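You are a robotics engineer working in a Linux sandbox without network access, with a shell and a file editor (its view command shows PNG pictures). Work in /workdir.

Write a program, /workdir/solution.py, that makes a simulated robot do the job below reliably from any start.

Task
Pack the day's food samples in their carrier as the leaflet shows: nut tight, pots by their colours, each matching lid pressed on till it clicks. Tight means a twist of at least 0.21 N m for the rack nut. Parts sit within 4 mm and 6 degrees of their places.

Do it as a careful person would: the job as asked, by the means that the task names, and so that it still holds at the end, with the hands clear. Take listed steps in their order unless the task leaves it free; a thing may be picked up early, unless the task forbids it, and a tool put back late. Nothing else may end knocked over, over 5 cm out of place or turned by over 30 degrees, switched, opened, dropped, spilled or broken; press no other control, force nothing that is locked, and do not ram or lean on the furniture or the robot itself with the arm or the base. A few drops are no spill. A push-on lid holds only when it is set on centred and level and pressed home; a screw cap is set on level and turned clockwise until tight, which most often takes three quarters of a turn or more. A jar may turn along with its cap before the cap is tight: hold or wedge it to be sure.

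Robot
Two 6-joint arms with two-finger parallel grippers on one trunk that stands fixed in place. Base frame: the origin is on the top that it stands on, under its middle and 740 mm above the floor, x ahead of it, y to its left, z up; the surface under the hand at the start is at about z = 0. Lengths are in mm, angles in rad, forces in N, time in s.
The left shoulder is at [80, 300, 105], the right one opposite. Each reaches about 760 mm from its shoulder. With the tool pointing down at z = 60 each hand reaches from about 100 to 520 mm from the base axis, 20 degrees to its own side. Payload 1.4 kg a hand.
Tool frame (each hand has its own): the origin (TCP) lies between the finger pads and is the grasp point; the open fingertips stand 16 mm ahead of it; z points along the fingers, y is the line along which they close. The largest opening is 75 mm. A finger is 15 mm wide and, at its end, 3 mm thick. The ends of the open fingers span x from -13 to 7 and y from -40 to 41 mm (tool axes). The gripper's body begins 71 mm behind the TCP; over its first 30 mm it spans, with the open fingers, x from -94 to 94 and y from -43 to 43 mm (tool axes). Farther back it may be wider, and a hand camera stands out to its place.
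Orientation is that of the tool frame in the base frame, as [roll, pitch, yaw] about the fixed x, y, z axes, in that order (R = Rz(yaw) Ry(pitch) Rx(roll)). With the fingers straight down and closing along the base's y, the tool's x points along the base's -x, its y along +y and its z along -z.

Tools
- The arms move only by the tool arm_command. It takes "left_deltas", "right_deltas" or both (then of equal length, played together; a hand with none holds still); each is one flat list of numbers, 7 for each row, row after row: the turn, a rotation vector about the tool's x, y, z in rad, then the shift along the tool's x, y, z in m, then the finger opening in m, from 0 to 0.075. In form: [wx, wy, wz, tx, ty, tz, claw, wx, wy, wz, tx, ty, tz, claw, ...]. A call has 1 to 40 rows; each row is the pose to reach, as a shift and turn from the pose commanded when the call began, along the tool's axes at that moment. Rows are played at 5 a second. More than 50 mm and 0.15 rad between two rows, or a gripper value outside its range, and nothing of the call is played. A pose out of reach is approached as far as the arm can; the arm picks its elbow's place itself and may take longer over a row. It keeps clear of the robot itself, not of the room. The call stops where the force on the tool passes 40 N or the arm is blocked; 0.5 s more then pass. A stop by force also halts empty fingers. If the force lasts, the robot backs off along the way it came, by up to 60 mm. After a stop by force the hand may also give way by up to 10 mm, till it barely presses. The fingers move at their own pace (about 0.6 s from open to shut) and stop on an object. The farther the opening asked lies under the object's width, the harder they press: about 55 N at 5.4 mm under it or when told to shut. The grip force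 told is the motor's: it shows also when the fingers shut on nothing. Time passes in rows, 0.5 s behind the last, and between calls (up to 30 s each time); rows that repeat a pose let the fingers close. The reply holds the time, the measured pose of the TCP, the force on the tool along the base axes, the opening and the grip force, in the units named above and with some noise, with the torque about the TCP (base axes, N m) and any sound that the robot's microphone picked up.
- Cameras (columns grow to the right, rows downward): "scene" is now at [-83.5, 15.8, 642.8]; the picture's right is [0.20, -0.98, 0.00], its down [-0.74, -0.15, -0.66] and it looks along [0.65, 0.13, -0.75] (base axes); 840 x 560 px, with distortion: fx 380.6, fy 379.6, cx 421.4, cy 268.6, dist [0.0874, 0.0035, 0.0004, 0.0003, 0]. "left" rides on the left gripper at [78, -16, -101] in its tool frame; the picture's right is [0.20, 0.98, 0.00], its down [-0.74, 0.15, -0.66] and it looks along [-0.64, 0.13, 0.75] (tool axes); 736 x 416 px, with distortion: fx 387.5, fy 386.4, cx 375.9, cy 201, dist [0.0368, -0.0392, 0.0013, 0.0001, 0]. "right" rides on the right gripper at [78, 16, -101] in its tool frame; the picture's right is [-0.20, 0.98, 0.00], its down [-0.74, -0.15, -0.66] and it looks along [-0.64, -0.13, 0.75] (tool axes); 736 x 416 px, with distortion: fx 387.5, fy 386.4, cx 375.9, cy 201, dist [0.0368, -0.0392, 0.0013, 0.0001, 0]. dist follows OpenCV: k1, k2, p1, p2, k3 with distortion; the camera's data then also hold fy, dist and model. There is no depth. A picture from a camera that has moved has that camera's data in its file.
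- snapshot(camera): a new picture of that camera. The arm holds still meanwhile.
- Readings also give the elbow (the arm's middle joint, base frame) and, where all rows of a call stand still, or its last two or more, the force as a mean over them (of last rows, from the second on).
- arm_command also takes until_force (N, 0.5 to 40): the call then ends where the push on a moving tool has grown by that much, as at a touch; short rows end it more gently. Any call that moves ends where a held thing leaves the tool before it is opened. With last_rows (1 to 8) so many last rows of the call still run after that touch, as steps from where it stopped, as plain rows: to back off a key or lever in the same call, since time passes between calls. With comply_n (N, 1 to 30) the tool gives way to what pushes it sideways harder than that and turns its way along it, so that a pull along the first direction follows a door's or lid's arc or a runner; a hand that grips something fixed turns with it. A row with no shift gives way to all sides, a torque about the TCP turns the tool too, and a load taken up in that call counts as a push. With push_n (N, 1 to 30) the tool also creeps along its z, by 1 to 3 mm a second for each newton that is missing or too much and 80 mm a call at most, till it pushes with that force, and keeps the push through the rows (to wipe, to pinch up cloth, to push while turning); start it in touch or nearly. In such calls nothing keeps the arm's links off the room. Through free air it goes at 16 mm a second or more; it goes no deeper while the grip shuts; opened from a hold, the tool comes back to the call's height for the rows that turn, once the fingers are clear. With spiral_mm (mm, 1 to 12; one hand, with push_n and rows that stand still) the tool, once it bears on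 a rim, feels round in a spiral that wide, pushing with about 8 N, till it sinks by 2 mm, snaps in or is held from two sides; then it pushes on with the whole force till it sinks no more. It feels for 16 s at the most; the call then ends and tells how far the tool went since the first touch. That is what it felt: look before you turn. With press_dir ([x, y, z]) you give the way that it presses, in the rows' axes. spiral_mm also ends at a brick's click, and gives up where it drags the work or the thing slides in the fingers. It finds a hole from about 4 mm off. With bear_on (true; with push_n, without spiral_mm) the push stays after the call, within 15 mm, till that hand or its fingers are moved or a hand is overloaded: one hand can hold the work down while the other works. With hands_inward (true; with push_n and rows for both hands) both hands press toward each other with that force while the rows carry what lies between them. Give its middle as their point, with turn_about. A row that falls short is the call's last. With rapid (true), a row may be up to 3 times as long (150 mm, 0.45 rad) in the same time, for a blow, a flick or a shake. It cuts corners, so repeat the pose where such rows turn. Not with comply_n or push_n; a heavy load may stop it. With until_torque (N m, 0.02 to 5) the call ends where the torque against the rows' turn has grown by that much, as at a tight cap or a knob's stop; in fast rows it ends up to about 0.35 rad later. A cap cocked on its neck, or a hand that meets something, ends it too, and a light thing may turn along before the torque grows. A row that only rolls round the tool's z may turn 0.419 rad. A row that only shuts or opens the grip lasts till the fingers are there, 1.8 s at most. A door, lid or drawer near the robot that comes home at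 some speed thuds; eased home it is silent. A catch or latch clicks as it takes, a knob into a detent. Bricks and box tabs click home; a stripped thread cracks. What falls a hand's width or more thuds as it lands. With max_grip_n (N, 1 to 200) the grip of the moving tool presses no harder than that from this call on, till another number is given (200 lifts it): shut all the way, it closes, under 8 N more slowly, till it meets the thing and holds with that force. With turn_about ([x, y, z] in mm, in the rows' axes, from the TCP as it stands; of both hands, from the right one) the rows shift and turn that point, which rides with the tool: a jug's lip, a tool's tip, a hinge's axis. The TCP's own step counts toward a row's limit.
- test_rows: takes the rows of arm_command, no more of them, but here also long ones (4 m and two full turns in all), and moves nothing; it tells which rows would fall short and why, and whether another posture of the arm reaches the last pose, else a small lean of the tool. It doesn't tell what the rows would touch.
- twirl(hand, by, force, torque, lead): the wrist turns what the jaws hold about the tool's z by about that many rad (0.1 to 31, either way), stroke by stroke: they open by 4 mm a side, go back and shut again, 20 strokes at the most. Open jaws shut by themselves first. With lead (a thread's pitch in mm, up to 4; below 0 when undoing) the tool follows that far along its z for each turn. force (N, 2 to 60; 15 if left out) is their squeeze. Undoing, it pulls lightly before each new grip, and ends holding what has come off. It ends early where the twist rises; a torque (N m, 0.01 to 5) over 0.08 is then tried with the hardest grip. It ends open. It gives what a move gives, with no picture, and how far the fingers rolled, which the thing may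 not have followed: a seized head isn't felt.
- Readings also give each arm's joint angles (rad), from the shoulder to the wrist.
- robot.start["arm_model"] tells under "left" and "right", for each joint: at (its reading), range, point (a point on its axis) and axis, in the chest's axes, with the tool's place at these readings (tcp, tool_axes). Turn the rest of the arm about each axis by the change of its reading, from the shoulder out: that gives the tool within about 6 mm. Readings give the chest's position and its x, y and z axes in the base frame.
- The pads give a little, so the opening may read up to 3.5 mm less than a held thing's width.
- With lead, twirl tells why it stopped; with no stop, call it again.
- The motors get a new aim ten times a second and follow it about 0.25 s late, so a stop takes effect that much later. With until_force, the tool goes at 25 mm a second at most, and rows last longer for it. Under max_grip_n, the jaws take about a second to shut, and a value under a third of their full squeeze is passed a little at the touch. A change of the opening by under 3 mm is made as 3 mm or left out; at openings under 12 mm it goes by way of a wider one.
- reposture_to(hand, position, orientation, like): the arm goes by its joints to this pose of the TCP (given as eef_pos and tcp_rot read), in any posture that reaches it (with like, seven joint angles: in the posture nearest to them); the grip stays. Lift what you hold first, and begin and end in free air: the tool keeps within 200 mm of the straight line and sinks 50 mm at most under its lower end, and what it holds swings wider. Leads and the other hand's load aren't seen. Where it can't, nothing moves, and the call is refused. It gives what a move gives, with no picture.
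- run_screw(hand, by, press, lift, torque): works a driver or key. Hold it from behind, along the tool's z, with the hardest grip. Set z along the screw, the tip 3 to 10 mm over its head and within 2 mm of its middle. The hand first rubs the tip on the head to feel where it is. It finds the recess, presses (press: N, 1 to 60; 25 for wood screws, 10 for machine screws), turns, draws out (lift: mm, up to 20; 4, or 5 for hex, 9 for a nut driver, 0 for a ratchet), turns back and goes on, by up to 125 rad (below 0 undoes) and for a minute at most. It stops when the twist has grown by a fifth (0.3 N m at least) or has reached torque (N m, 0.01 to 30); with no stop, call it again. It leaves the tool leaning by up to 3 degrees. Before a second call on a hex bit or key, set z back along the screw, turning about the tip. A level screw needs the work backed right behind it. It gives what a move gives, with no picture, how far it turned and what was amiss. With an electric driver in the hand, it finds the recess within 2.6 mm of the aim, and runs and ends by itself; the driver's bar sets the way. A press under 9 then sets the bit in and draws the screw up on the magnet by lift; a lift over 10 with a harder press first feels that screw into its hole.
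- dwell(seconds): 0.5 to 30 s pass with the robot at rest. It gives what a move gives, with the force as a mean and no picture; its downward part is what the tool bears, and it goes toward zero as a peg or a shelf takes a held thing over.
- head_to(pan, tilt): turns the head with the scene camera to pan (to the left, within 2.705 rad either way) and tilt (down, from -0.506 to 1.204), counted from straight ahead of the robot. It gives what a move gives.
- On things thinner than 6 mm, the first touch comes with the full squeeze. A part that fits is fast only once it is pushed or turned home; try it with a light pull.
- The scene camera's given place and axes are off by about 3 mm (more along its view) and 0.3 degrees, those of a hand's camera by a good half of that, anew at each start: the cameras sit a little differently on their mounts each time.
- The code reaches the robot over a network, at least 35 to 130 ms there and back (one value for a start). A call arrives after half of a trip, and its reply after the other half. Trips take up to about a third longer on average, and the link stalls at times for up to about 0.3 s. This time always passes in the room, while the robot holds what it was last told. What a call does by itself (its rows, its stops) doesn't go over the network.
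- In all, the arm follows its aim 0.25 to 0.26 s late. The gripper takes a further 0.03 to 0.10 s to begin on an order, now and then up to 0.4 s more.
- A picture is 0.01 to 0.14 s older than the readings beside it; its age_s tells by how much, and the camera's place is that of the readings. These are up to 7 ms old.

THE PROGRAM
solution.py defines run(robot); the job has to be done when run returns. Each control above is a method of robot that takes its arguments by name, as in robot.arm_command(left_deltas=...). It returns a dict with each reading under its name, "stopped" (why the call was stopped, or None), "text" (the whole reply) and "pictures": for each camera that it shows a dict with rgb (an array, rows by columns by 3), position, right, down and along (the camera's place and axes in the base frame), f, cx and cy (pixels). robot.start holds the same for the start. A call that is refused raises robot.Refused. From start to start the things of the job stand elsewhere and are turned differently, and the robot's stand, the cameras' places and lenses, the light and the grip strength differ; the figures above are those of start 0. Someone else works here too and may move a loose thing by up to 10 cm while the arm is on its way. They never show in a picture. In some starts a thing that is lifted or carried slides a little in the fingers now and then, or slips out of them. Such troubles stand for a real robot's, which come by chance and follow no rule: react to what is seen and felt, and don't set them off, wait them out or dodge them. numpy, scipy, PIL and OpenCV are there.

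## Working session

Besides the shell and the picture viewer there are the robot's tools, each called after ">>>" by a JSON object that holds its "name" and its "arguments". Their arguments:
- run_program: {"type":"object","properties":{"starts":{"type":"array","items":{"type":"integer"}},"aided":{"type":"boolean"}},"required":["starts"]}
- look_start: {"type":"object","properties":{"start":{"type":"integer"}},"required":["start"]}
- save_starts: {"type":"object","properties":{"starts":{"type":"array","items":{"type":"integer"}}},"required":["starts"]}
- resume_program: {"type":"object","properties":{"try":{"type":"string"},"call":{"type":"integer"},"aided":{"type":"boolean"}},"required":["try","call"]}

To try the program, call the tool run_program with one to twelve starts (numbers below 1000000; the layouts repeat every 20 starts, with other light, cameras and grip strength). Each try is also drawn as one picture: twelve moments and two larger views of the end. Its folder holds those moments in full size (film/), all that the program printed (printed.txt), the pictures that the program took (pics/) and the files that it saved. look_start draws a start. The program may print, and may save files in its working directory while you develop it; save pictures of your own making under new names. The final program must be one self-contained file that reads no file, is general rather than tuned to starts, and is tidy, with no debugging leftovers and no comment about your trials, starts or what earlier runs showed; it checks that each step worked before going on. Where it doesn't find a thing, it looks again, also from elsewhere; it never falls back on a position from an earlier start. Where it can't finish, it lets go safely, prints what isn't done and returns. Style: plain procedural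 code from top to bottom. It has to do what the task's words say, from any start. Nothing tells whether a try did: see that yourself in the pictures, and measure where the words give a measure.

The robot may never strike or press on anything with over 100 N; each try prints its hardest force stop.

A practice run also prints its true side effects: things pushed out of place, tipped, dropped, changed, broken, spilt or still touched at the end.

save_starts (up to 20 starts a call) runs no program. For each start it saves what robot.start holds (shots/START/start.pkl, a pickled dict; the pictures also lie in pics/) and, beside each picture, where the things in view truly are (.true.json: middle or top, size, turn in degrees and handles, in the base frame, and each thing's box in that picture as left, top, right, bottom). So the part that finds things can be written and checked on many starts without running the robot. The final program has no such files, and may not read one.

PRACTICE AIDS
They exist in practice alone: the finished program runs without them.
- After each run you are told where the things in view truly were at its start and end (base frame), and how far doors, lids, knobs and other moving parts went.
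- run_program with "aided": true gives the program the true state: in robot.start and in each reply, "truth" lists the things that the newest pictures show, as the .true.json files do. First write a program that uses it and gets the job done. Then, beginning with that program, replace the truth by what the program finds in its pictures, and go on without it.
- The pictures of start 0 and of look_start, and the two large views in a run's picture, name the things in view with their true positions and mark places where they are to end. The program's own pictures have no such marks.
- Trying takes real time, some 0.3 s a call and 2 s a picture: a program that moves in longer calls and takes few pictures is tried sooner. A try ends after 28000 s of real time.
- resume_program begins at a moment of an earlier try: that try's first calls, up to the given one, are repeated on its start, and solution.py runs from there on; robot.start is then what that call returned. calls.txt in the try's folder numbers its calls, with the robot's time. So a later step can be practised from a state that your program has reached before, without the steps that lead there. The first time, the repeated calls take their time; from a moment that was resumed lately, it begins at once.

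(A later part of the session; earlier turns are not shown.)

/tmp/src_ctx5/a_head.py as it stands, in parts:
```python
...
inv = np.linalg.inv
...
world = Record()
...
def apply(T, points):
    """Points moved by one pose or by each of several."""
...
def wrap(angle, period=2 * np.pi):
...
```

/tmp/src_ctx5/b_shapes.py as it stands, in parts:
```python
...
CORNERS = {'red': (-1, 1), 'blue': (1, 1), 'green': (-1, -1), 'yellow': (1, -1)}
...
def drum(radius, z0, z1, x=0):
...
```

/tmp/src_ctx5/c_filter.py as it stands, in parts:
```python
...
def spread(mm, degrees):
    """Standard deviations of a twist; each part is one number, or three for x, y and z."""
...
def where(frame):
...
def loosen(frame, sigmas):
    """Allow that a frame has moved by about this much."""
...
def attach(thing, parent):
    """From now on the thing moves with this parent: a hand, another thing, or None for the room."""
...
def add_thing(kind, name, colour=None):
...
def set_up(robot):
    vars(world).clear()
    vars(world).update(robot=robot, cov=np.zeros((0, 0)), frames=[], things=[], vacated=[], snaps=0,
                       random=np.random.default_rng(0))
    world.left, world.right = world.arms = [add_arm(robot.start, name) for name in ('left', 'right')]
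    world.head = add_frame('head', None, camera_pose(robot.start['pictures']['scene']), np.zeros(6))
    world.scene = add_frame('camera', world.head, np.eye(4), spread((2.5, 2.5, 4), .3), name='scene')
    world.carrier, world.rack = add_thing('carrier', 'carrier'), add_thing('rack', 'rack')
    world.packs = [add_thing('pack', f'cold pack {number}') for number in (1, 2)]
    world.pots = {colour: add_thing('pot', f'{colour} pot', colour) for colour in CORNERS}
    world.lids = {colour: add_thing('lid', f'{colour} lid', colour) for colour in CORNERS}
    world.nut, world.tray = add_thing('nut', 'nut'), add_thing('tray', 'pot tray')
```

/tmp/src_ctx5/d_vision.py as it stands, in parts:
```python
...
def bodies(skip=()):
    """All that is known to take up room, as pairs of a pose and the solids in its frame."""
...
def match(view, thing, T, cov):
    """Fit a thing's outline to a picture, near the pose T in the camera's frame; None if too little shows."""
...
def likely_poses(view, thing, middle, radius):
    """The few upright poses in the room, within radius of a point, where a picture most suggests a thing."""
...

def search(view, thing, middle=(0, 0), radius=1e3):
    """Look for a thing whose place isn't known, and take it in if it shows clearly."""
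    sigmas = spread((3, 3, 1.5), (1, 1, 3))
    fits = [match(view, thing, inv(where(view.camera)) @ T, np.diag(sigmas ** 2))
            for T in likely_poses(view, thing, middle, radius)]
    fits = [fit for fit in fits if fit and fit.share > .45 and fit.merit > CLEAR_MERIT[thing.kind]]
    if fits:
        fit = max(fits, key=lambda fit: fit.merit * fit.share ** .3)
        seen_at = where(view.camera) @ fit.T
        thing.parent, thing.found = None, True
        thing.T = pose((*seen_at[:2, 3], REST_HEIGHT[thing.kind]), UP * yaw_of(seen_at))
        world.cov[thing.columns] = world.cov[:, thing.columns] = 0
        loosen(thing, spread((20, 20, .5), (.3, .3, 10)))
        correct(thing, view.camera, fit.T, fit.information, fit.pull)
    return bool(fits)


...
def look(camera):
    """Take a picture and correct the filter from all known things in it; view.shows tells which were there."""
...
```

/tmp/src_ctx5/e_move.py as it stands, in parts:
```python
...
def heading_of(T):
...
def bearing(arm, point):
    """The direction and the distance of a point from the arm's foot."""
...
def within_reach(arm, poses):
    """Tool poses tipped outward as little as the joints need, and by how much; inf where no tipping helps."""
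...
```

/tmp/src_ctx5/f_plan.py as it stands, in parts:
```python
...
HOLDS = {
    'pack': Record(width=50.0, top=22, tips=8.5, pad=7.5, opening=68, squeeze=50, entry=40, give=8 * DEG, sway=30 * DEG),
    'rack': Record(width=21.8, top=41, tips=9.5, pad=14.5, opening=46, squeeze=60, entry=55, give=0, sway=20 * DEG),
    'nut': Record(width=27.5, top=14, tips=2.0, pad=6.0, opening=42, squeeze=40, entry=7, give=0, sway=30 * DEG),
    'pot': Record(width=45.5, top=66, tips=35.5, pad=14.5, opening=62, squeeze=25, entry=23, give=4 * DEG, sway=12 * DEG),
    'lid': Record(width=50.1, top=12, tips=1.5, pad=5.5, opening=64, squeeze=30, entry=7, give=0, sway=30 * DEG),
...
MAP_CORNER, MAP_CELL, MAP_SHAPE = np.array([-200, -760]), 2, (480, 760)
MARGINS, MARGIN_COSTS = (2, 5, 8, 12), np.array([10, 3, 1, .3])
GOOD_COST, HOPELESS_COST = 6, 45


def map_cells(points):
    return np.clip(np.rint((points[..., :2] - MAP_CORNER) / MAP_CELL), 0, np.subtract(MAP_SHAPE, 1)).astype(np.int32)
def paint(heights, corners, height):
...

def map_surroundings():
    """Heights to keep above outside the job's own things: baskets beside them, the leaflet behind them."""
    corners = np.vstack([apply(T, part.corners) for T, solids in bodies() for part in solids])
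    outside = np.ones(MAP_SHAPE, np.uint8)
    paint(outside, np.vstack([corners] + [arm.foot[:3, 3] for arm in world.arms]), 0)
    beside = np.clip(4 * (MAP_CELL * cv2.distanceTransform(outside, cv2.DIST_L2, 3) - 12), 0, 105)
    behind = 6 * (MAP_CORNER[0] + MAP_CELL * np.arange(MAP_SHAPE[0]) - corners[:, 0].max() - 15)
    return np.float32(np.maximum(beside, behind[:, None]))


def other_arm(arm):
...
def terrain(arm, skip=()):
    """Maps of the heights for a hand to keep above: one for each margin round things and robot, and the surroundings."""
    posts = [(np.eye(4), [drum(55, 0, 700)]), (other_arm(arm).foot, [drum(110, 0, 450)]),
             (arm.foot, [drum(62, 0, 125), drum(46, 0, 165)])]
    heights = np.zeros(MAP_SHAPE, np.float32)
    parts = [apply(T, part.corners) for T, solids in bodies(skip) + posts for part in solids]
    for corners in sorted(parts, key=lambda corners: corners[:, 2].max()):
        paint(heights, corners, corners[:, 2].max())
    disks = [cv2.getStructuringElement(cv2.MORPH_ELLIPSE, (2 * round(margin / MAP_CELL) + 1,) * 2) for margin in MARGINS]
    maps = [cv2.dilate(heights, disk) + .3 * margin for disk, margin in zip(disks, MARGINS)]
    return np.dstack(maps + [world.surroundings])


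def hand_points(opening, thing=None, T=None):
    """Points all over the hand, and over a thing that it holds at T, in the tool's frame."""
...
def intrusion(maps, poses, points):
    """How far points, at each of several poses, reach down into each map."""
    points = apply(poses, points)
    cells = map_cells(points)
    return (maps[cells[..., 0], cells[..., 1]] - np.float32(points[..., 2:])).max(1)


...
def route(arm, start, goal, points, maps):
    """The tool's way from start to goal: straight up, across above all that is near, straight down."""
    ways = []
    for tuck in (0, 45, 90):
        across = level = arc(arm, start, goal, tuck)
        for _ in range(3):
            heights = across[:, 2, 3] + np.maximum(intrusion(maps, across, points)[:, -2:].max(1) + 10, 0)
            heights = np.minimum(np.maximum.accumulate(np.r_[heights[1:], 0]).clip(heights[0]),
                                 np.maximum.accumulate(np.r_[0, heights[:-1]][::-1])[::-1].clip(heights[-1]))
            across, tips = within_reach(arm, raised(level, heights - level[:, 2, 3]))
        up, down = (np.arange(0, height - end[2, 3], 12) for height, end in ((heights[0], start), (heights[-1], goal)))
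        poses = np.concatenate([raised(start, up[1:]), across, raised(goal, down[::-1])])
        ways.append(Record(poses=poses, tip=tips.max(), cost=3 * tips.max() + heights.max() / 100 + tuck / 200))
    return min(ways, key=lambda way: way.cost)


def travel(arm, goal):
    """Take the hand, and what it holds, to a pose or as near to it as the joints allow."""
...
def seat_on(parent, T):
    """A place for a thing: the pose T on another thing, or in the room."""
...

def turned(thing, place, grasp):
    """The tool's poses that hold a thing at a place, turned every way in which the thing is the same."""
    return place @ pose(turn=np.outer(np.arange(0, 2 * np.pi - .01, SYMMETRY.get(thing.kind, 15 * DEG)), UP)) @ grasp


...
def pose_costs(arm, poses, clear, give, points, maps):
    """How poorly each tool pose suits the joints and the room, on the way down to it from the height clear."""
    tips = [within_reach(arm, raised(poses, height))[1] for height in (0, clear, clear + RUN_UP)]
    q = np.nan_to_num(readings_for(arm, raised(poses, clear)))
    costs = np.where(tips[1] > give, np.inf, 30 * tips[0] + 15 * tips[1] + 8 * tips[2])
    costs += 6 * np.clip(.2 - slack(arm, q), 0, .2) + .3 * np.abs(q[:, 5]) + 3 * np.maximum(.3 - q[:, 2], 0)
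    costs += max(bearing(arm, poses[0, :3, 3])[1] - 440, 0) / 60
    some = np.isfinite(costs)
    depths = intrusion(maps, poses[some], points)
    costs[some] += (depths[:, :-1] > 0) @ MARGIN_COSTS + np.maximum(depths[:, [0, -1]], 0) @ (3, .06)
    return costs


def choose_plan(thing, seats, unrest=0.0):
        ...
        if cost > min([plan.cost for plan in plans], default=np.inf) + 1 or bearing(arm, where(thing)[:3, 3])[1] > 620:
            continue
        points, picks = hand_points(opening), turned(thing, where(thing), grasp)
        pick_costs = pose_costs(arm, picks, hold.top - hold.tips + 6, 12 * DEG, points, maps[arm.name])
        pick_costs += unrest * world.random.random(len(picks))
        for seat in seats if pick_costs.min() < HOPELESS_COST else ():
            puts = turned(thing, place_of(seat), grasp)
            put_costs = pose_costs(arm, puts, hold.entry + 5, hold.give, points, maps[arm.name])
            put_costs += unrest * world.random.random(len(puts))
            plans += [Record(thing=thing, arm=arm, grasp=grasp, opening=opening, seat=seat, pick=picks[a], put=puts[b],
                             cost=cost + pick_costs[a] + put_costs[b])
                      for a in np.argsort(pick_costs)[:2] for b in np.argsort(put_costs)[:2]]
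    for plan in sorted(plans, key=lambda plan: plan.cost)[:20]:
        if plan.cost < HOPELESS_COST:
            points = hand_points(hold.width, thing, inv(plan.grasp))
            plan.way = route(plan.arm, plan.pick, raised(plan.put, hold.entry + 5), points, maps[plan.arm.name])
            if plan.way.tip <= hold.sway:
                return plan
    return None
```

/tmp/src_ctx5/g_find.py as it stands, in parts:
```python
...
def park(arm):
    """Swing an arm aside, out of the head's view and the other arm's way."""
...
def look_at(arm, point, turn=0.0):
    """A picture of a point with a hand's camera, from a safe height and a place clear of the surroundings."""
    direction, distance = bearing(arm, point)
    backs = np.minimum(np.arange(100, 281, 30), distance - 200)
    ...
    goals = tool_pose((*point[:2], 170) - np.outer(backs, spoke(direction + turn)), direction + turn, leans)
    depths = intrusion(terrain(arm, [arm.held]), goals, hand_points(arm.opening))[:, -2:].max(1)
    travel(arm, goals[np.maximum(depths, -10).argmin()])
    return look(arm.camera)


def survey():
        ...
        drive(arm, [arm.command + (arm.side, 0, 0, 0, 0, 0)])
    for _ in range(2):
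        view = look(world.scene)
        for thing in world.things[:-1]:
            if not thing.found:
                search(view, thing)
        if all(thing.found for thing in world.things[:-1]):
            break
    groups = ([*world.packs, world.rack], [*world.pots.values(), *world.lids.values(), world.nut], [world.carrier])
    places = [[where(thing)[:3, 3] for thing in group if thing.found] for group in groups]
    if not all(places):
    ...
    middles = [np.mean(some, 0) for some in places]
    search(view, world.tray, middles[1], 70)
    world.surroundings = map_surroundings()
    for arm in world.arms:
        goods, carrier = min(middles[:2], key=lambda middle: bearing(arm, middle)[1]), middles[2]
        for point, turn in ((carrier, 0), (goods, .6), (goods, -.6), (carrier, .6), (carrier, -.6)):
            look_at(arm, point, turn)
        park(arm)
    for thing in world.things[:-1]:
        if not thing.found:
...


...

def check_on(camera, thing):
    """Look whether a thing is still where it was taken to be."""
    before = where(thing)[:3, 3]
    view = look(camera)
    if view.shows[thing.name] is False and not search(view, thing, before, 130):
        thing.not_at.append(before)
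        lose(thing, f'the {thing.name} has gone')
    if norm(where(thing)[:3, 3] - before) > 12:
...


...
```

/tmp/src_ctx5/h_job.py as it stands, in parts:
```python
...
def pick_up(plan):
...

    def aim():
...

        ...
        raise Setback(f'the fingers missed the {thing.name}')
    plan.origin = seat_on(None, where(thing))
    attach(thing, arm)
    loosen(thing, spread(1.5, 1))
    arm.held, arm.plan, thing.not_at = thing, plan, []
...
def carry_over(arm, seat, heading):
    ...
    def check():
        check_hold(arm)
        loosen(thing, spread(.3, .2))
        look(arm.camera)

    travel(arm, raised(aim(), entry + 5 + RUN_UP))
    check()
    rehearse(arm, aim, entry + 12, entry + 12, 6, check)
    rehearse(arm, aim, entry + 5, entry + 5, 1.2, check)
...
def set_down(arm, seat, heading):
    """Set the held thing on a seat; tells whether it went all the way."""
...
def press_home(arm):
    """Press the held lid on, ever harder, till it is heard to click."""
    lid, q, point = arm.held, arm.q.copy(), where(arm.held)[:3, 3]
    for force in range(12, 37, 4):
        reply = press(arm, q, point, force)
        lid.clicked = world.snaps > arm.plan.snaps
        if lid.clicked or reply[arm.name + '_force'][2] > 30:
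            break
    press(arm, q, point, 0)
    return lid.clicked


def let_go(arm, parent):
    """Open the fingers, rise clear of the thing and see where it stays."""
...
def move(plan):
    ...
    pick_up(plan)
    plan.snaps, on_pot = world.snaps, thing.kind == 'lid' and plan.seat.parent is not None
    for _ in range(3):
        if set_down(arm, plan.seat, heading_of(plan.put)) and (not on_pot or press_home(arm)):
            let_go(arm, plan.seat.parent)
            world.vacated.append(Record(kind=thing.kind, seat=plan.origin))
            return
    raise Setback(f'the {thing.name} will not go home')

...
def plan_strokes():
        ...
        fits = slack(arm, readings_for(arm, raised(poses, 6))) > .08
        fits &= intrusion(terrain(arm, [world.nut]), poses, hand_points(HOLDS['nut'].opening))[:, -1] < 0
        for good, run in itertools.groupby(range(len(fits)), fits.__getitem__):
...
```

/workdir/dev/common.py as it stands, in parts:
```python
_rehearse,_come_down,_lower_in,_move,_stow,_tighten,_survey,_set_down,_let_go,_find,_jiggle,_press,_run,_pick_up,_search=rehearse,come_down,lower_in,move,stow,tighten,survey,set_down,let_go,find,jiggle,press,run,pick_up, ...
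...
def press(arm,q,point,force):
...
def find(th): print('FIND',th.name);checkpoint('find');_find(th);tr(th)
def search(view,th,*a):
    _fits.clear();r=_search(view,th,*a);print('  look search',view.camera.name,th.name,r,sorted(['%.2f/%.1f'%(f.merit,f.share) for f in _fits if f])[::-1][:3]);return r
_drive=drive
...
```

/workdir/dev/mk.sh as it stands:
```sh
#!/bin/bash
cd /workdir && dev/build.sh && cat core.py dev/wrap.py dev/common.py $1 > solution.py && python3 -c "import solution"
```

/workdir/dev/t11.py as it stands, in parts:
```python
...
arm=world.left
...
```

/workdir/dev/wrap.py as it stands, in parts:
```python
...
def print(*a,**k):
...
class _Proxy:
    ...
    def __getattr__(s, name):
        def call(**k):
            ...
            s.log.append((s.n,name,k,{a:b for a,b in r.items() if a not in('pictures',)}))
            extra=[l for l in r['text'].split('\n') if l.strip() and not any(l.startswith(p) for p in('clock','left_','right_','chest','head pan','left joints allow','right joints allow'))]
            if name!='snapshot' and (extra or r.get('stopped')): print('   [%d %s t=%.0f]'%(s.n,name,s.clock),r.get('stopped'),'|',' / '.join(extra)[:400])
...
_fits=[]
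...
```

View /workdir/v/m.png

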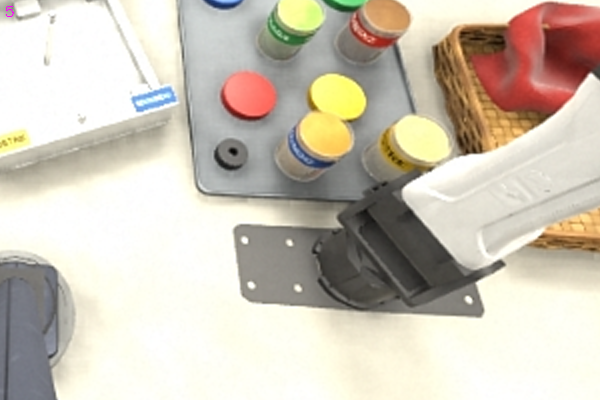

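```bash
cd /workdir && python3 - <<'EOF'
import re
def sub(path, old, new, count=1):
    s=open(path).read()
    assert old in s, (path, old)
    open(path,'w').write(s.replace(old,new,count))

# lids before pots
sub('src/c_filter.py', """    world.pots = {colour: add_thing('pot', f'{colour} pot', colour) for colour in CORNERS}
    world.lids = {colour: add_thing('lid', f'{colour} lid', colour) for colour in CORNERS}
""", """    world.lids = {colour: add_thing('lid', f'{colour} lid', colour) for colour in CORNERS}
    world.pots = {colour: add_thing('pot', f'{colour} pot', colour) for colour in CORNERS}
""")

# terrain with a separate layer for the robot's posts
sub('src/f_plan.py', '''    """Maps of the heights for a hand to keep above: one for each margin round things and robot, and the surroundings."""
    posts = [(np.eye(4), [drum(55, 0, 700)]), (other_arm(arm).foot, [drum(110, 0, 450)]),
             (arm.foot, [drum(62, 0, 125), drum(46, 0, 165)])]
    heights = np.zeros(MAP_SHAPE, np.float32)
    parts = [apply(T, part.corners) for T, solids in bodies(skip) + posts for part in solids]
    for corners in sorted(parts, key=lambda corners: corners[:, 2].max()):
        paint(heights, corners, corners[:, 2].max())
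    disks = [cv2.getStructuringElement(cv2.MORPH_ELLIPSE, (2 * round(margin / MAP_CELL) + 1,) * 2) for margin in MARGINS]
    maps = [cv2.dilate(heights, disk) + .3 * margin for disk, margin in zip(disks, MARGINS)]
    return np.dstack(maps + [world.surroundings])
''', '''    """Maps of heights for a hand to keep above: the things with each margin, the surroundings, the robot's posts."""
    things = height_map(bodies(skip) + [(arm.foot, [drum(62, 0, 125), drum(46, 0, 165)])])
    posts = height_map([(np.eye(4), [drum(55, 0, 700)]), (other_arm(arm).foot, [drum(110, 0, 450)])])
    disks = [cv2.getStructuringElement(cv2.MORPH_ELLIPSE, (2 * round(margin / MAP_CELL) + 1,) * 2) for margin in MARGINS]
    maps = [cv2.dilate(things, disk) + .3 * margin for disk, margin in zip(disks, MARGINS)]
    return np.dstack(maps + [world.surroundings, posts])
''')
sub('src/f_plan.py', '''def map_surroundings():''', '''def height_map(some_bodies):
    heights = np.zeros(MAP_SHAPE, np.float32)
    parts = [apply(T, part.corners) for T, solids in some_bodies for part in solids]
    for corners in sorted(parts, key=lambda corners: corners[:, 2].max()):
        paint(heights, corners, corners[:, 2].max())
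    return heights


def map_surroundings():''')
sub('src/f_plan.py', '''    return (maps[cells[..., 0], cells[..., 1]] - np.float32(points[..., 2:])).max(1)
''', '''    depths = (maps[cells[..., 0], cells[..., 1]] - np.float32(points[..., 2:])).max(1)
    return Record(things=depths[:, :-2], around=depths[:, -2], room=depths[:, :-1].max(1), posts=depths[:, -1])
''')
sub('src/f_plan.py', '''            heights = across[:, 2, 3] + np.maximum(intrusion(maps, across, points)[:, -2:].max(1) + 10, 0)
''', '''            depths = intrusion(maps, across, points)
            heights = across[:, 2, 3] + np.maximum(depths.room + 10, 0)
''')
sub('src/f_plan.py', '''        ways.append(Record(poses=poses, tip=tips.max(), cost=3 * tips.max() + heights.max() / 100 + tuck / 200))
''', '''        cost = 3 * tips.max() + heights.max() / 100 + tuck / 200 + np.sum(depths.posts > 0)
        ways.append(Record(poses=poses, tip=tips.max(), cost=cost))
''')
sub('src/f_plan.py', '''    costs[some] += (depths[:, :-1] > 0) @ MARGIN_COSTS + np.maximum(depths[:, [0, -1]], 0) @ (3, .06)
''', '''    costs[some] += (depths.things > 0) @ MARGIN_COSTS
    costs[some] += (3, .06, 1) @ np.maximum([depths.things[:, 0], depths.around, depths.posts], 0)
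''')
sub('src/f_plan.py', '''            put_costs += unrest * world.random.random(len(puts))
''', '''            put_costs += unrest * world.random.random(len(puts))
            if on_pot(seat):
                put_costs += max(bearing(arm, puts[0, :3, 3])[1] - PRESSING_REACH, 0) / 6
''')
sub('src/f_plan.py', '''def turned(thing''', '''def on_pot(seat):
    return seat.parent is not None and seat.parent.kind == 'pot'


def turned(thing''')
sub('src/f_plan.py', '''GOOD_COST, HOPELESS_COST = 6, 45
''', '''GOOD_COST, HOPELESS_COST = 6, 45
# Farther from its foot than this, an arm is too soft to press well.
PRESSING_REACH = 500
''')
sub('src/h_job.py', "hand_points(HOLDS['nut'].opening))[:, -1] < 0", "hand_points(HOLDS['nut'].opening)).around < 0")

sub('src/g_find.py', '''    depths = intrusion(terrain(arm, [arm.held]), goals, hand_points(arm.opening))[:, -2:].max(1)
    travel(arm, goals[np.maximum(depths, -10).argmin()])
    return look(arm.camera)
''', '''    goals, tips = within_reach(arm, goals)
    depths = intrusion(terrain(arm, [arm.held]), goals, hand_points(arm.opening))
    costs = np.max([depths.room + 10, depths.posts, np.zeros(len(goals))], 0) + 10 * tips
    if costs.min() < 60:
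        travel(arm, goals[costs.argmin()])
    return look(arm.camera)


def take_stock(view, things):
    """Give up on those things that a picture shows not to be where they were taken to be, and look for them in it."""
    for thing in things:
        thing.found &= view.shows.get(thing.name) is not False
    for thing in things:
        if not thing.found:
            search(view, thing, lift=.5)
''')
sub('src/g_find.py', '''    for _ in range(2):
        view = look(world.scene)
        for thing in world.things[:-1]:
            if not thing.found:
                search(view, thing)
        if all(thing.found for thing in world.things[:-1]):
            break
    groups = ([*world.packs, world.rack], [*world.pots.values(), *world.lids.values(), world.nut], [world.carrier])
''', '''    for _ in range(2):
        view = look(world.scene)
        take_stock(view, world.things[:-1])
        if all(thing.found for thing in world.things[:-1]):
            break
    groups = ([world.rack, *world.packs], [*world.lids.values(), *world.pots.values(), world.nut], [world.carrier])
''')
sub('src/g_find.py', '''    search(view, world.tray, middles[1], 70)
''', '''    search(view, world.tray, middles[1], 70, lift=.5)
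''')
sub('src/g_find.py', '''        goods, carrier = min(middles[:2], key=lambda middle: bearing(arm, middle)[1]), middles[2]
        for point, turn in ((carrier, 0), (goods, .6), (goods, -.6), (carrier, .6), (carrier, -.6)):
            look_at(arm, point, turn)
        park(arm)
''', '''        own = np.argmin([bearing(arm, middle)[1] for middle in middles[:2]])
        for number, turn in ((2, 0), (own, .6), (own, -.6), (2, .6), (2, -.6)):
            view = look_at(arm, middles[number], turn)
            if number == own:
                take_stock(view, groups[own])
        park(arm)
''')
sub('src/d_vision.py', '''def search(view, thing, middle=(0, 0), radius=1e3):
    """Look for a thing whose place isn't known, and take it in if it shows clearly."""
    sigmas = spread((3, 3, 1.5), (1, 1, 3))
    fits = [match(view, thing, inv(where(view.camera)) @ T, np.diag(sigmas ** 2))
            for T in likely_poses(view, thing, middle, radius)]
    fits = [fit''', '''def search(view, thing, middle=(0, 0), radius=1e3, lift=2.5):
    """Look for a thing whose place isn't known, within about lift of its usual height; take it in if it shows clearly."""
    attach(thing, None)
    sigmas, last, fits = spread((3, 3, 1 + lift), (1, 1, 3)), thing.T, []
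    for thing.T in likely_poses(view, thing, middle, radius):
        fits.append(match(view, thing, inv(where(view.camera)) @ thing.T, np.diag(sigmas ** 2)))
    thing.T = last
    fits = [fit''')
sub('src/d_vision.py', '''        thing.parent, thing.found = None, True
''', '''        thing.found = True
''')
sub('src/d_vision.py', "loosen(thing, spread((20, 20, .5), (.3, .3, 10)))", "loosen(thing, spread((20, 20, lift), (.6 * lift, .6 * lift, 10)))")

# the carrier may be moved, too
sub('src/g_find.py', '''def check_on(camera, thing):
    """Look whether a thing is still where it was taken to be."""
    before = where(thing)[:3, 3]
    view = look(camera)
    if view.shows[thing.name] is False and not search(view, thing, before, 130):
''', '''def check_on(camera, thing):
    """Look whether a thing is still where it was taken to be, going by itself or by what stands on it."""
    before = where(thing)[:3, 3]
    view = look(camera)
    borne_out = any(view.shows.get(other.name) for other in world.things if other.parent is thing)
    if view.shows[thing.name] is False and not borne_out and not search(view, thing, before, 130):
''')
sub('src/h_job.py', '''        loosen(thing, spread(.3, .2))
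        look(arm.camera)
''', '''        loosen(thing, spread(.3, .2))
        if seat.parent is None:
            look(arm.camera)
        else:
            check_on(arm.camera, world.carrier)
''')
sub('src/h_job.py', '''    plan.origin = seat_on(None, where(thing))
''', '''    plan.origin = seat_on(None, where(thing))
    world.vacated.append(Record(kind=thing.kind, seat=plan.origin))
''')
sub('src/h_job.py', '''    plan.snaps, on_pot = world.snaps, thing.kind == 'lid' and plan.seat.parent is not None
    for _ in range(3):
        if set_down(arm, plan.seat, heading_of(plan.put)) and (not on_pot or press_home(arm)):
            let_go(arm, plan.seat.parent)
            world.vacated.append(Record(kind=thing.kind, seat=plan.origin))
            return
''', '''    plan.snaps = world.snaps
    for _ in range(3):
        if set_down(arm, plan.seat, heading_of(plan.put)) and (not on_pot(plan.seat) or press_home(arm)):
            let_go(arm, plan.seat.parent)
            return
''')
sub('src/h_job.py', '''    lid, q, point = arm.held, arm.q.copy(), where(arm.held)[:3, 3]
    for force in range(12, 37, 4):
        reply = press(arm, q, point, force)
        lid.clicked = world.snaps > arm.plan.snaps
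        if lid.clicked or reply[arm.name + '_force'][2] > 30:
            break
    press(arm, q, point, 0)
    return lid.clicked
''', '''    lid, q, point = arm.held, arm.q.copy(), where(arm.held)[:3, 3]
    try:
        for force in range(12, 37, 4):
            if press(arm, q, point, force)[arm.name + '_force'][2] > 30 or world.snaps > arm.plan.snaps:
                break
    except Setback as setback:
        print(setback)
    press(arm, q, point, 0)
    lid.clicked = world.snaps > arm.plan.snaps
    return lid.clicked
''')
# dev wrappers
sub('dev/common.py', "def search(view,th,*a):\n    _fits.clear();r=_search(view,th,*a)", "def search(view,th,*a,**k):\n    _fits.clear();r=_search(view,th,*a,**k)")
sub('dev/wrap.py', "'left joints allow','right joints allow'", "'left joints allow','right joints allow','stops so far'")
EOF
grep -n "stops so far" runs/021_start2/dev.txt | head -3 | cut -c1-300; grep -n 'world.things\[' src/*.py; dev/mk.sh dev/x0.py && python3 dev/t7.py 19 2
```

```text
305:   [411 arm_command t=1142] stopped in row 4 (right hand): the arm was blocked; the commanded pose is now the measured one | stops so far: 1 / stopped in row 4 (right hand): the arm was blocked; the commanded pose is now the measured one
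307:   [412 arm_command t=1144] None | stops so far: 1
308:   [413 arm_command t=1150] None | stops so far: 1
src/g_find.py:40:        take_stock(view, world.things[:-1])
src/g_find.py:41:        if all(thing.found for thing in world.things[:-1]):
src/g_find.py:57:    for thing in world.things[:-1]:
src/h_job.py:247:        others = [where(other)[:3, 3] for other in world.things[1:-1] if other.found]
19
   cold pack 2  left  lean  0 shift 24 pick r195 h -58 put r425 h  77 cost 2.8 tip 6 top 146  3.8s
   cold pack 1  left  lean -10 shift 20 pick r120 h -51 put r346 h  75 cost 25.2 tip 28 top 178  3.2s
   rack         left  lean 10 shift -0 pick r286 h  16 put r380 h -11 cost 0.7 tip 0 top 145  1.3s
   nut          right lean  5 shift -1 pick r137 h  62 put r334 h  -4 cost 0.9 tip 0 top 138  0.5s
   strokes left r381  0:234 5:234 10:234 15:222 20:198
   strokes right r335  0:234 5:234 10:234 15:222 20:222
   green pot    right lean  5 shift -0 pick r232 h  -7 put r396 h  -5 cost 0.5 tip 6 top 172  0.4s
   red pot      right lean  5 shift -0 pick r235 h  -3 put r356 h -10 cost 0.3 tip 0 top 120  0.3s
   yellow pot   right lean -10 shift  0 pick r112 h  56 put r325 h  90 cost 1.6 tip 0 top 134  0.5s
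   blue pot     right lean -20 shift  1 pick r105 h -61 put r274 h-123 cost 3.3 tip 0 top 121  0.5s
   green lid    right lean 10 shift -2 pick r304 h -81 put r394 h  -5 cost 1.7 tip 0 top 137  0.5s
   red lid      right lean  5 shift -1 pick r178 h  37 put r355 h   5 cost 0.8 tip 0 top 126  0.4s
   yellow lid   right lean  0 shift -0 pick r166 h  50 put r325 h   0 cost 0.8 tip 0 top 137  0.4s
   blue lid     right lean  0 shift -0 pick r310 h 105 put r275 h  -3 cost 0.8 tip 0 top 126  0.4s
2
   cold pack 2  left  lean  5 shift 29 pick r268 h  78 put r408 h  33 cost 2.9 tip 4 top 145  2.8s
   cold pack 1  left  lean  5 shift 35 pick r191 h -87 put r376 h  22 cost 1.7 tip 0 top 140  2.1s
   rack         left  lean 10 shift  0 pick r373 h  26 put r362 h -30 cost 0.8 tip 0 top 145  1.5s
   nut          left  lean 15 shift -3 pick r401 h -29 put r359 h   0 cost 0.9 tip 0 top 138  0.8s
   strokes left r362  0:234 5:234 10:234 15:222 20:210
   strokes right r503  0:0 5:0 10:0 15:0 20:78
   blue pot     left  lean 15 shift -1 pick r461 h   5 put r385 h  22 cost 1.3 tip 0 top 171  1.0s
   red pot      right lean 25 shift -1 pick r328 h  -3 put r514 h  27 cost 3.0 tip 0 top 136  1.1s
   yellow pot   left  lean 25 shift -1 pick r533 h  -6 put r421 h   2 cost 2.9 tip 0 top 133  0.9s
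   green pot    right lean 15 shift -1 pick r361 h   0 put r444 h   2 cost 0.9 tip 0 top 121  0.9s
   blue lid     left  lean 25 shift -5 pick r541 h  33 put r381 h   7 cost 3.9 tip 2 top 127  1.3s
   red lid      left  lean  5 shift -1 pick r457 h  -4 put r301 h  -2 cost 0.9 tip 2 top 137  0.7s
   yellow lid   right lean 25 shift -5 pick r278 h   1 put r495 h  -4 cost 2.6 tip 0 top 127  0.8s
   green lid    right lean 25 shift -5 pick r393 h -60 put r440 h   2 cost 2.0 tip 0 top 127  0.5s
```

>>> {"name": "run_program", "arguments": {"starts": [19,13,5,11], "aided": true}}

```text
start 19: the program ran to its end; ended at 1314 s after 476 calls; force stops 0; side effects: none; picture: runs/022_start19/film.png
truly, at the start (base frame, mm): sample carrier middle [255.0, -27.0, 53.0], turned -160.0 degrees; cold pack middle [153.0, 244.0, 15.0], turned -90.0 degrees; cold pack middle [225.0, 220.0, 15.0], turned -90.0 degrees; pot rack middle [335.0, 220.0, 33.0], turned -90.0 degrees; lentil sample pot middle [290.0, -350.0, 37.0], turned -90.0 degrees; omelette sample pot middle [160.0, -270.0, 37.0], turned -90.0 degrees; salad sample pot middle [290.0, -270.0, 37.0], turned -90.0 degrees; custard sample pot middle [160.0, -350.0, 37.0], turned -90.0 degrees; rack nut middle [160.0, -205.0, 11.0], turned -90.0 degrees; red pot lid middle [225.0, -230.0, 10.0], turned -90.0 degrees; blue pot lid middle [360.0, -220.0, 10.0], turned -90.0 degrees; green pot lid middle [360.0, -350.0, 10.0], turned -90.0 degrees; yellow pot lid middle [225.0, -315.0, 10.0], turned -90.0 degrees; sample pot tray middle [265.0, -280.0, 5.0], turned -90.0 degrees; teal t-shirt middle [357.0, 459.0, 48.0], its own corners (two of the hem, then the upper outer ends) [[366.0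, 365.0, 8.0], [339.0, 469.0, 6.0], [486.0, 378.0, 16.0], [298.0, 390.0, 5.0]], the middle of its top edge [390.0, 569.0, 9.0], 12% lying open; cold pack tray middle [265.0, 220.0, 6.0], turned -90.0 degrees
truly, at the end (base frame, mm): sample carrier middle [255.0, -27.0, 53.0], turned -160.0 degrees; cold pack middle [240.0, 10.0, 21.0], turned 20.0 degrees; cold pack middle [269.0, -64.0, 21.0], turned -160.0 degrees; pot rack middle [255.0, -27.0, 71.0], turned -160.0 degrees; lentil sample pot middle [312.0, -49.0, 65.0], turned -58.0 degrees; omelette sample pot middle [226.0, -81.0, 65.0], turned 143.0 degrees; salad sample pot middle [286.0, 26.0, 65.0], turned -45.0 degrees; custard sample pot middle [197.0, -5.0, 65.0], turned 150.0 degrees; rack nut middle [255.0, -27.0, 98.0], turned -168.0 degrees; red pot lid middle [312.0, -49.0, 97.0], turned -34.0 degrees; blue pot lid middle [226.0, -81.0, 97.0], turned -117.0 degrees; green pot lid middle [286.0, 26.0, 97.0], turned 46.0 degrees; yellow pot lid middle [197.0, -5.0, 97.0], turned 23.0 degrees; red napkin middle [223.0, -545.0, 25.0], its own corners [[170.0, -453.0, 6.0], [170.0, -598.0, 7.0], [250.0, -637.0, 49.0], [284.0, -457.0, 6.0]], 35% lying open; cane basket middle [195.0, -528.0, 20.0], turned -90.0 degrees; teal t-shirt middle [357.0, 459.0, 48.0], its own corners (two of the hem, then the upper outer ends) [[366.0, 365.0, 8.0], [339.0, 469.0, 6.0], [486.0, 378.0, 16.0], [298.0, 390.0, 5.0]], the middle of its top edge [390.0, 569.0, 9.0], 12% lying open

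start 13: the program ran to its end; ended at 1018 s after 365 calls; force stops 0; side effects: none; picture: runs/022_start13/film.png
truly, at the start (base frame, mm): sample carrier middle [263.0, -19.0, 53.0], turned 98.0 degrees; cold pack middle [153.0, 220.0, 15.0], turned -90.0 degrees; cold pack middle [225.0, 220.0, 15.0], turned -90.0 degrees; pot rack middle [335.0, 220.0, 33.0], turned -90.0 degrees; lentil sample pot middle [290.0, -350.0, 37.0], turned -90.0 degrees; omelette sample pot middle [160.0, -270.0, 37.0], turned -90.0 degrees; salad sample pot middle [290.0, -270.0, 37.0], turned -90.0 degrees; rack nut middle [160.0, -205.0, 11.0], turned -90.0 degrees; red pot lid middle [225.0, -230.0, 10.0], turned -90.0 degrees; blue pot lid middle [370.0, -198.0, 10.0], turned 1.0 degrees; green pot lid middle [360.0, -350.0, 10.0], turned -90.0 degrees; yellow pot lid middle [225.0, -315.0, 10.0], turned -90.0 degrees; sample pot tray middle [265.0, -280.0, 5.0], turned -90.0 degrees; teal t-shirt middle [357.0, 459.0, 48.0], its own corners (two of the hem, then the upper outer ends) [[366.0, 365.0, 8.0], [339.0, 469.0, 6.0], [486.0, 378.0, 16.0], [298.0, 390.0, 5.0]], the middle of its top edge [390.0, 569.0, 9.0], 12% lying open; cold pack tray middle [265.0, 220.0, 6.0], turned -90.0 degrees; laundry basket middle [380.0, 467.0, 43.0], turned -90.0 degrees
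truly, at the end (base frame, mm): sample carrier middle [263.0, -20.0, 53.0], turned 98.0 degrees; cold pack middle [223.0, -24.0, 21.0], turned -82.0 degrees; cold pack middle [303.0, -16.0, 21.0], turned -82.0 degrees; pot rack middle [264.0, -20.0, 71.0], turned -82.0 degrees; lentil sample pot middle [290.0, -350.0, 37.0], turned -90.0 degrees; omelette sample pot middle [160.0, -270.0, 37.0], turned -90.0 degrees; salad sample pot middle [290.0, -270.0, 37.0], turned -90.0 degrees; custard sample pot middle [297.0, 32.0, 65.0], turned 135.0 degrees; rack nut middle [263.0, -20.0, 98.0], turned -164.0 degrees; red pot lid middle [225.0, -230.0, 10.0], turned -90.0 degrees; blue pot lid middle [370.0, -198.0, 10.0], turned 1.0 degrees; green pot lid middle [360.0, -350.0, 10.0], turned -90.0 degrees; yellow pot lid middle [225.0, -315.0, 10.0], turned -90.0 degrees; red napkin middle [223.0, -545.0, 25.0], its own corners [[170.0, -453.0, 6.0], [170.0, -598.0, 7.0], [250.0, -637.0, 49.0], [284.0, -457.0, 6.0]], 35% lying open; cane basket middle [195.0, -528.0, 20.0], turned -90.0 degrees; teal t-shirt middle [357.0, 459.0, 48.0], its own corners (two of the hem, then the upper outer ends) [[366.0, 365.0, 8.0], [339.0, 469.0, 6.0], [486.0, 378.0, 16.0], [298.0, 390.0, 5.0]], the middle of its top edge [390.0, 569.0, 9.0], 12% lying open
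     ~~~~~~^^^^^^^^^^^^^^^^^^^^^^^^^^
  File "solution.py", line 1697, in search
    _fits.clear();r=_search(view,th,*a,**k);print('  look search',view.camera.name,th.name,r,sorted(['%.2f/%.1f'%(f.merit,f.share) for f in _fits if f])[::-1][:3]);return r
                    ~~~~~~~^^^^^^^^^^^^^^^^
  File "solution.py", line 754, in search
    for thing.T in likely_poses(view, thing, middle, radius):
                   ~~~~~~~~~~~~^^^^^^^^^^^^^^^^^^^^^^^^^^^^^
  File "solution.py", line 742, in likely_poses
    poses = poses[norm(poses[:, :2, 3] - place, axis=1) > 12]
                       ~~~~~~~~~~~~~~~~^~~~~~~
ValueError: operands could not be broadcast together with shapes (3248,2) (3,)

start 5: the program ran to its end; ended at 1086 s after 397 calls; force stops 0; side effects: none; picture: runs/022_start5/film.png
truly, at the start (base frame, mm): sample carrier middle [258.0, 10.0, 53.0], turned -96.0 degrees; cold pack middle [186.0, 266.0, 15.0], turned -94.0 degrees; cold pack middle [258.0, 261.0, 15.0], turned -94.0 degrees; pot rack middle [367.0, 254.0, 33.0], turned -94.0 degrees; lentil sample pot middle [340.0, -300.0, 37.0], turned -90.0 degrees; omelette sample pot middle [210.0, -220.0, 37.0], turned -90.0 degrees; salad sample pot middle [340.0, -220.0, 37.0], turned -90.0 degrees; custard sample pot middle [210.0, -300.0, 37.0], turned -90.0 degrees; rack nut middle [210.0, -155.0, 11.0], turned -90.0 degrees; red pot lid middle [275.0, -180.0, 10.0], turned -90.0 degrees; blue pot lid middle [410.0, -170.0, 10.0], turned -90.0 degrees; green pot lid middle [410.0, -300.0, 10.0], turned -90.0 degrees; yellow pot lid middle [275.0, -265.0, 10.0], turned -90.0 degrees; cold pack tray middle [298.0, 259.0, 6.0], turned -94.0 degrees; sample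 pot tray middle [315.0, -230.0, 5.0], turned -90.0 degrees; teal t-shirt middle [407.0, 509.0, 48.0], its own corners (two of the hem, then the upper outer ends) [[416.0, 415.0, 8.0], [389.0, 519.0, 6.0], [536.0, 428.0, 16.0], [348.0, 440.0, 5.0]], the middle of its top edge [440.0, 619.0, 9.0], 12% lying open
truly, at the end (base frame, mm): sample carrier middle [258.0, 10.0, 53.0], turned -96.0 degrees; cold pack middle [217.0, 16.0, 21.0], turned -96.0 degrees; cold pack middle [296.0, 8.0, 21.0], turned -96.0 degrees; pot rack middle [257.0, 10.0, 71.0], turned -96.0 degrees; lentil sample pot middle [302.0, 51.0, 65.0], turned -31.0 degrees; omelette sample pot middle [293.0, -41.0, 65.0], turned -118.0 degrees; salad sample pot middle [221.0, 59.0, 65.0], turned -27.0 degrees; custard sample pot middle [213.0, -31.0, 65.0], turned -77.0 degrees; rack nut middle [258.0, 10.0, 98.0], turned -131.0 degrees; red pot lid middle [302.0, 51.0, 97.0], turned -68.0 degrees; blue pot lid middle [293.0, -41.0, 97.0], turned -153.0 degrees; green pot lid middle [221.0, 59.0, 97.0], turned 58.0 degrees; yellow pot lid middle [213.0, -31.0, 97.0], turned -46.0 degrees; red napkin middle [273.0, -495.0, 25.0], its own corners [[220.0, -403.0, 6.0], [220.0, -548.0, 7.0], [300.0, -587.0, 49.0], [334.0, -407.0, 6.0]], 35% lying open; cane basket middle [245.0, -478.0, 20.0], turned -90.0 degrees; teal t-shirt middle [407.0, 509.0, 48.0], its own corners (two of the hem, then the upper outer ends) [[416.0, 415.0, 8.0], [389.0, 519.0, 6.0], [536.0, 428.0, 16.0], [348.0, 440.0, 5.0]], the middle of its top edge [440.0, 619.0, 9.0], 12% lying open

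start 11: the program ran to its end; ended at 1131 s after 406 calls; force stops 0; side effects: none; picture: runs/022_start11/film.png
truly, at the start (base frame, mm): sample carrier middle [299.0, 122.0, 53.0], turned 89.0 degrees; cold pack middle [248.0, 368.0, 15.0], turned -88.0 degrees; cold pack middle [320.0, 370.0, 15.0], turned -88.0 degrees; pot rack middle [430.0, 374.0, 33.0], turned -88.0 degrees; lentil sample pot middle [375.0, -189.0, 37.0], turned -88.0 degrees; omelette sample pot middle [243.0, -114.0, 37.0], turned -88.0 degrees; salad sample pot middle [373.0, -109.0, 37.0], turned -88.0 degrees; custard sample pot middle [246.0, -194.0, 37.0], turned -88.0 degrees; rack nut middle [229.0, -59.0, 11.0], turned 3.0 degrees; red pot lid middle [306.0, -71.0, 10.0], turned -88.0 degrees; blue pot lid middle [441.0, -56.0, 10.0], turned -88.0 degrees; green pot lid middle [445.0, -186.0, 10.0], turned -88.0 degrees; yellow pot lid middle [309.0, -156.0, 10.0], turned -88.0 degrees; cold pack tray middle [360.0, 372.0, 6.0], turned -88.0 degrees; red napkin middle [323.0, -395.0, 25.0], its own corners [[270.0, -303.0, 6.0], [270.0, -448.0, 7.0], [350.0, -487.0, 49.0], [384.0, -307.0, 6.0]], 35% lying open; cane basket middle [295.0, -378.0, 20.0], turned -90.0 degrees
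truly, at the end (base frame, mm): sample carrier middle [299.0, 122.0, 53.0], turned 89.0 degrees; cold pack middle [257.0, 124.0, 21.0], turned -91.0 degrees; cold pack middle [338.0, 120.0, 21.0], turned 89.0 degrees; pot rack middle [299.0, 122.0, 71.0], turned -91.0 degrees; lentil sample pot middle [257.0, 76.0, 65.0], turned -49.0 degrees; omelette sample pot middle [260.0, 169.0, 65.0], turned -53.0 degrees; salad sample pot middle [336.0, 74.0, 65.0], turned -11.0 degrees; custard sample pot middle [339.0, 167.0, 65.0], turned -12.0 degrees; rack nut middle [299.0, 122.0, 98.0], turned 8.0 degrees; red pot lid middle [257.0, 76.0, 97.0], turned -81.0 degrees; blue pot lid middle [260.0, 169.0, 97.0], turned -64.0 degrees; green pot lid middle [336.0, 74.0, 97.0], turned -51.0 degrees; yellow pot lid middle [339.0, 167.0, 97.0], turned -41.0 degrees; red napkin middle [323.0, -395.0, 25.0], its own corners [[270.0, -303.0, 6.0], [270.0, -448.0, 7.0], [350.0, -487.0, 49.0], [384.0, -307.0, 6.0]], 35% lying open; cane basket middle [295.0, -378.0, 20.0], turned -90.0 degrees; cold pack tray middle [360.0, 372.0, 6.0], turned -88.0 degrees
```

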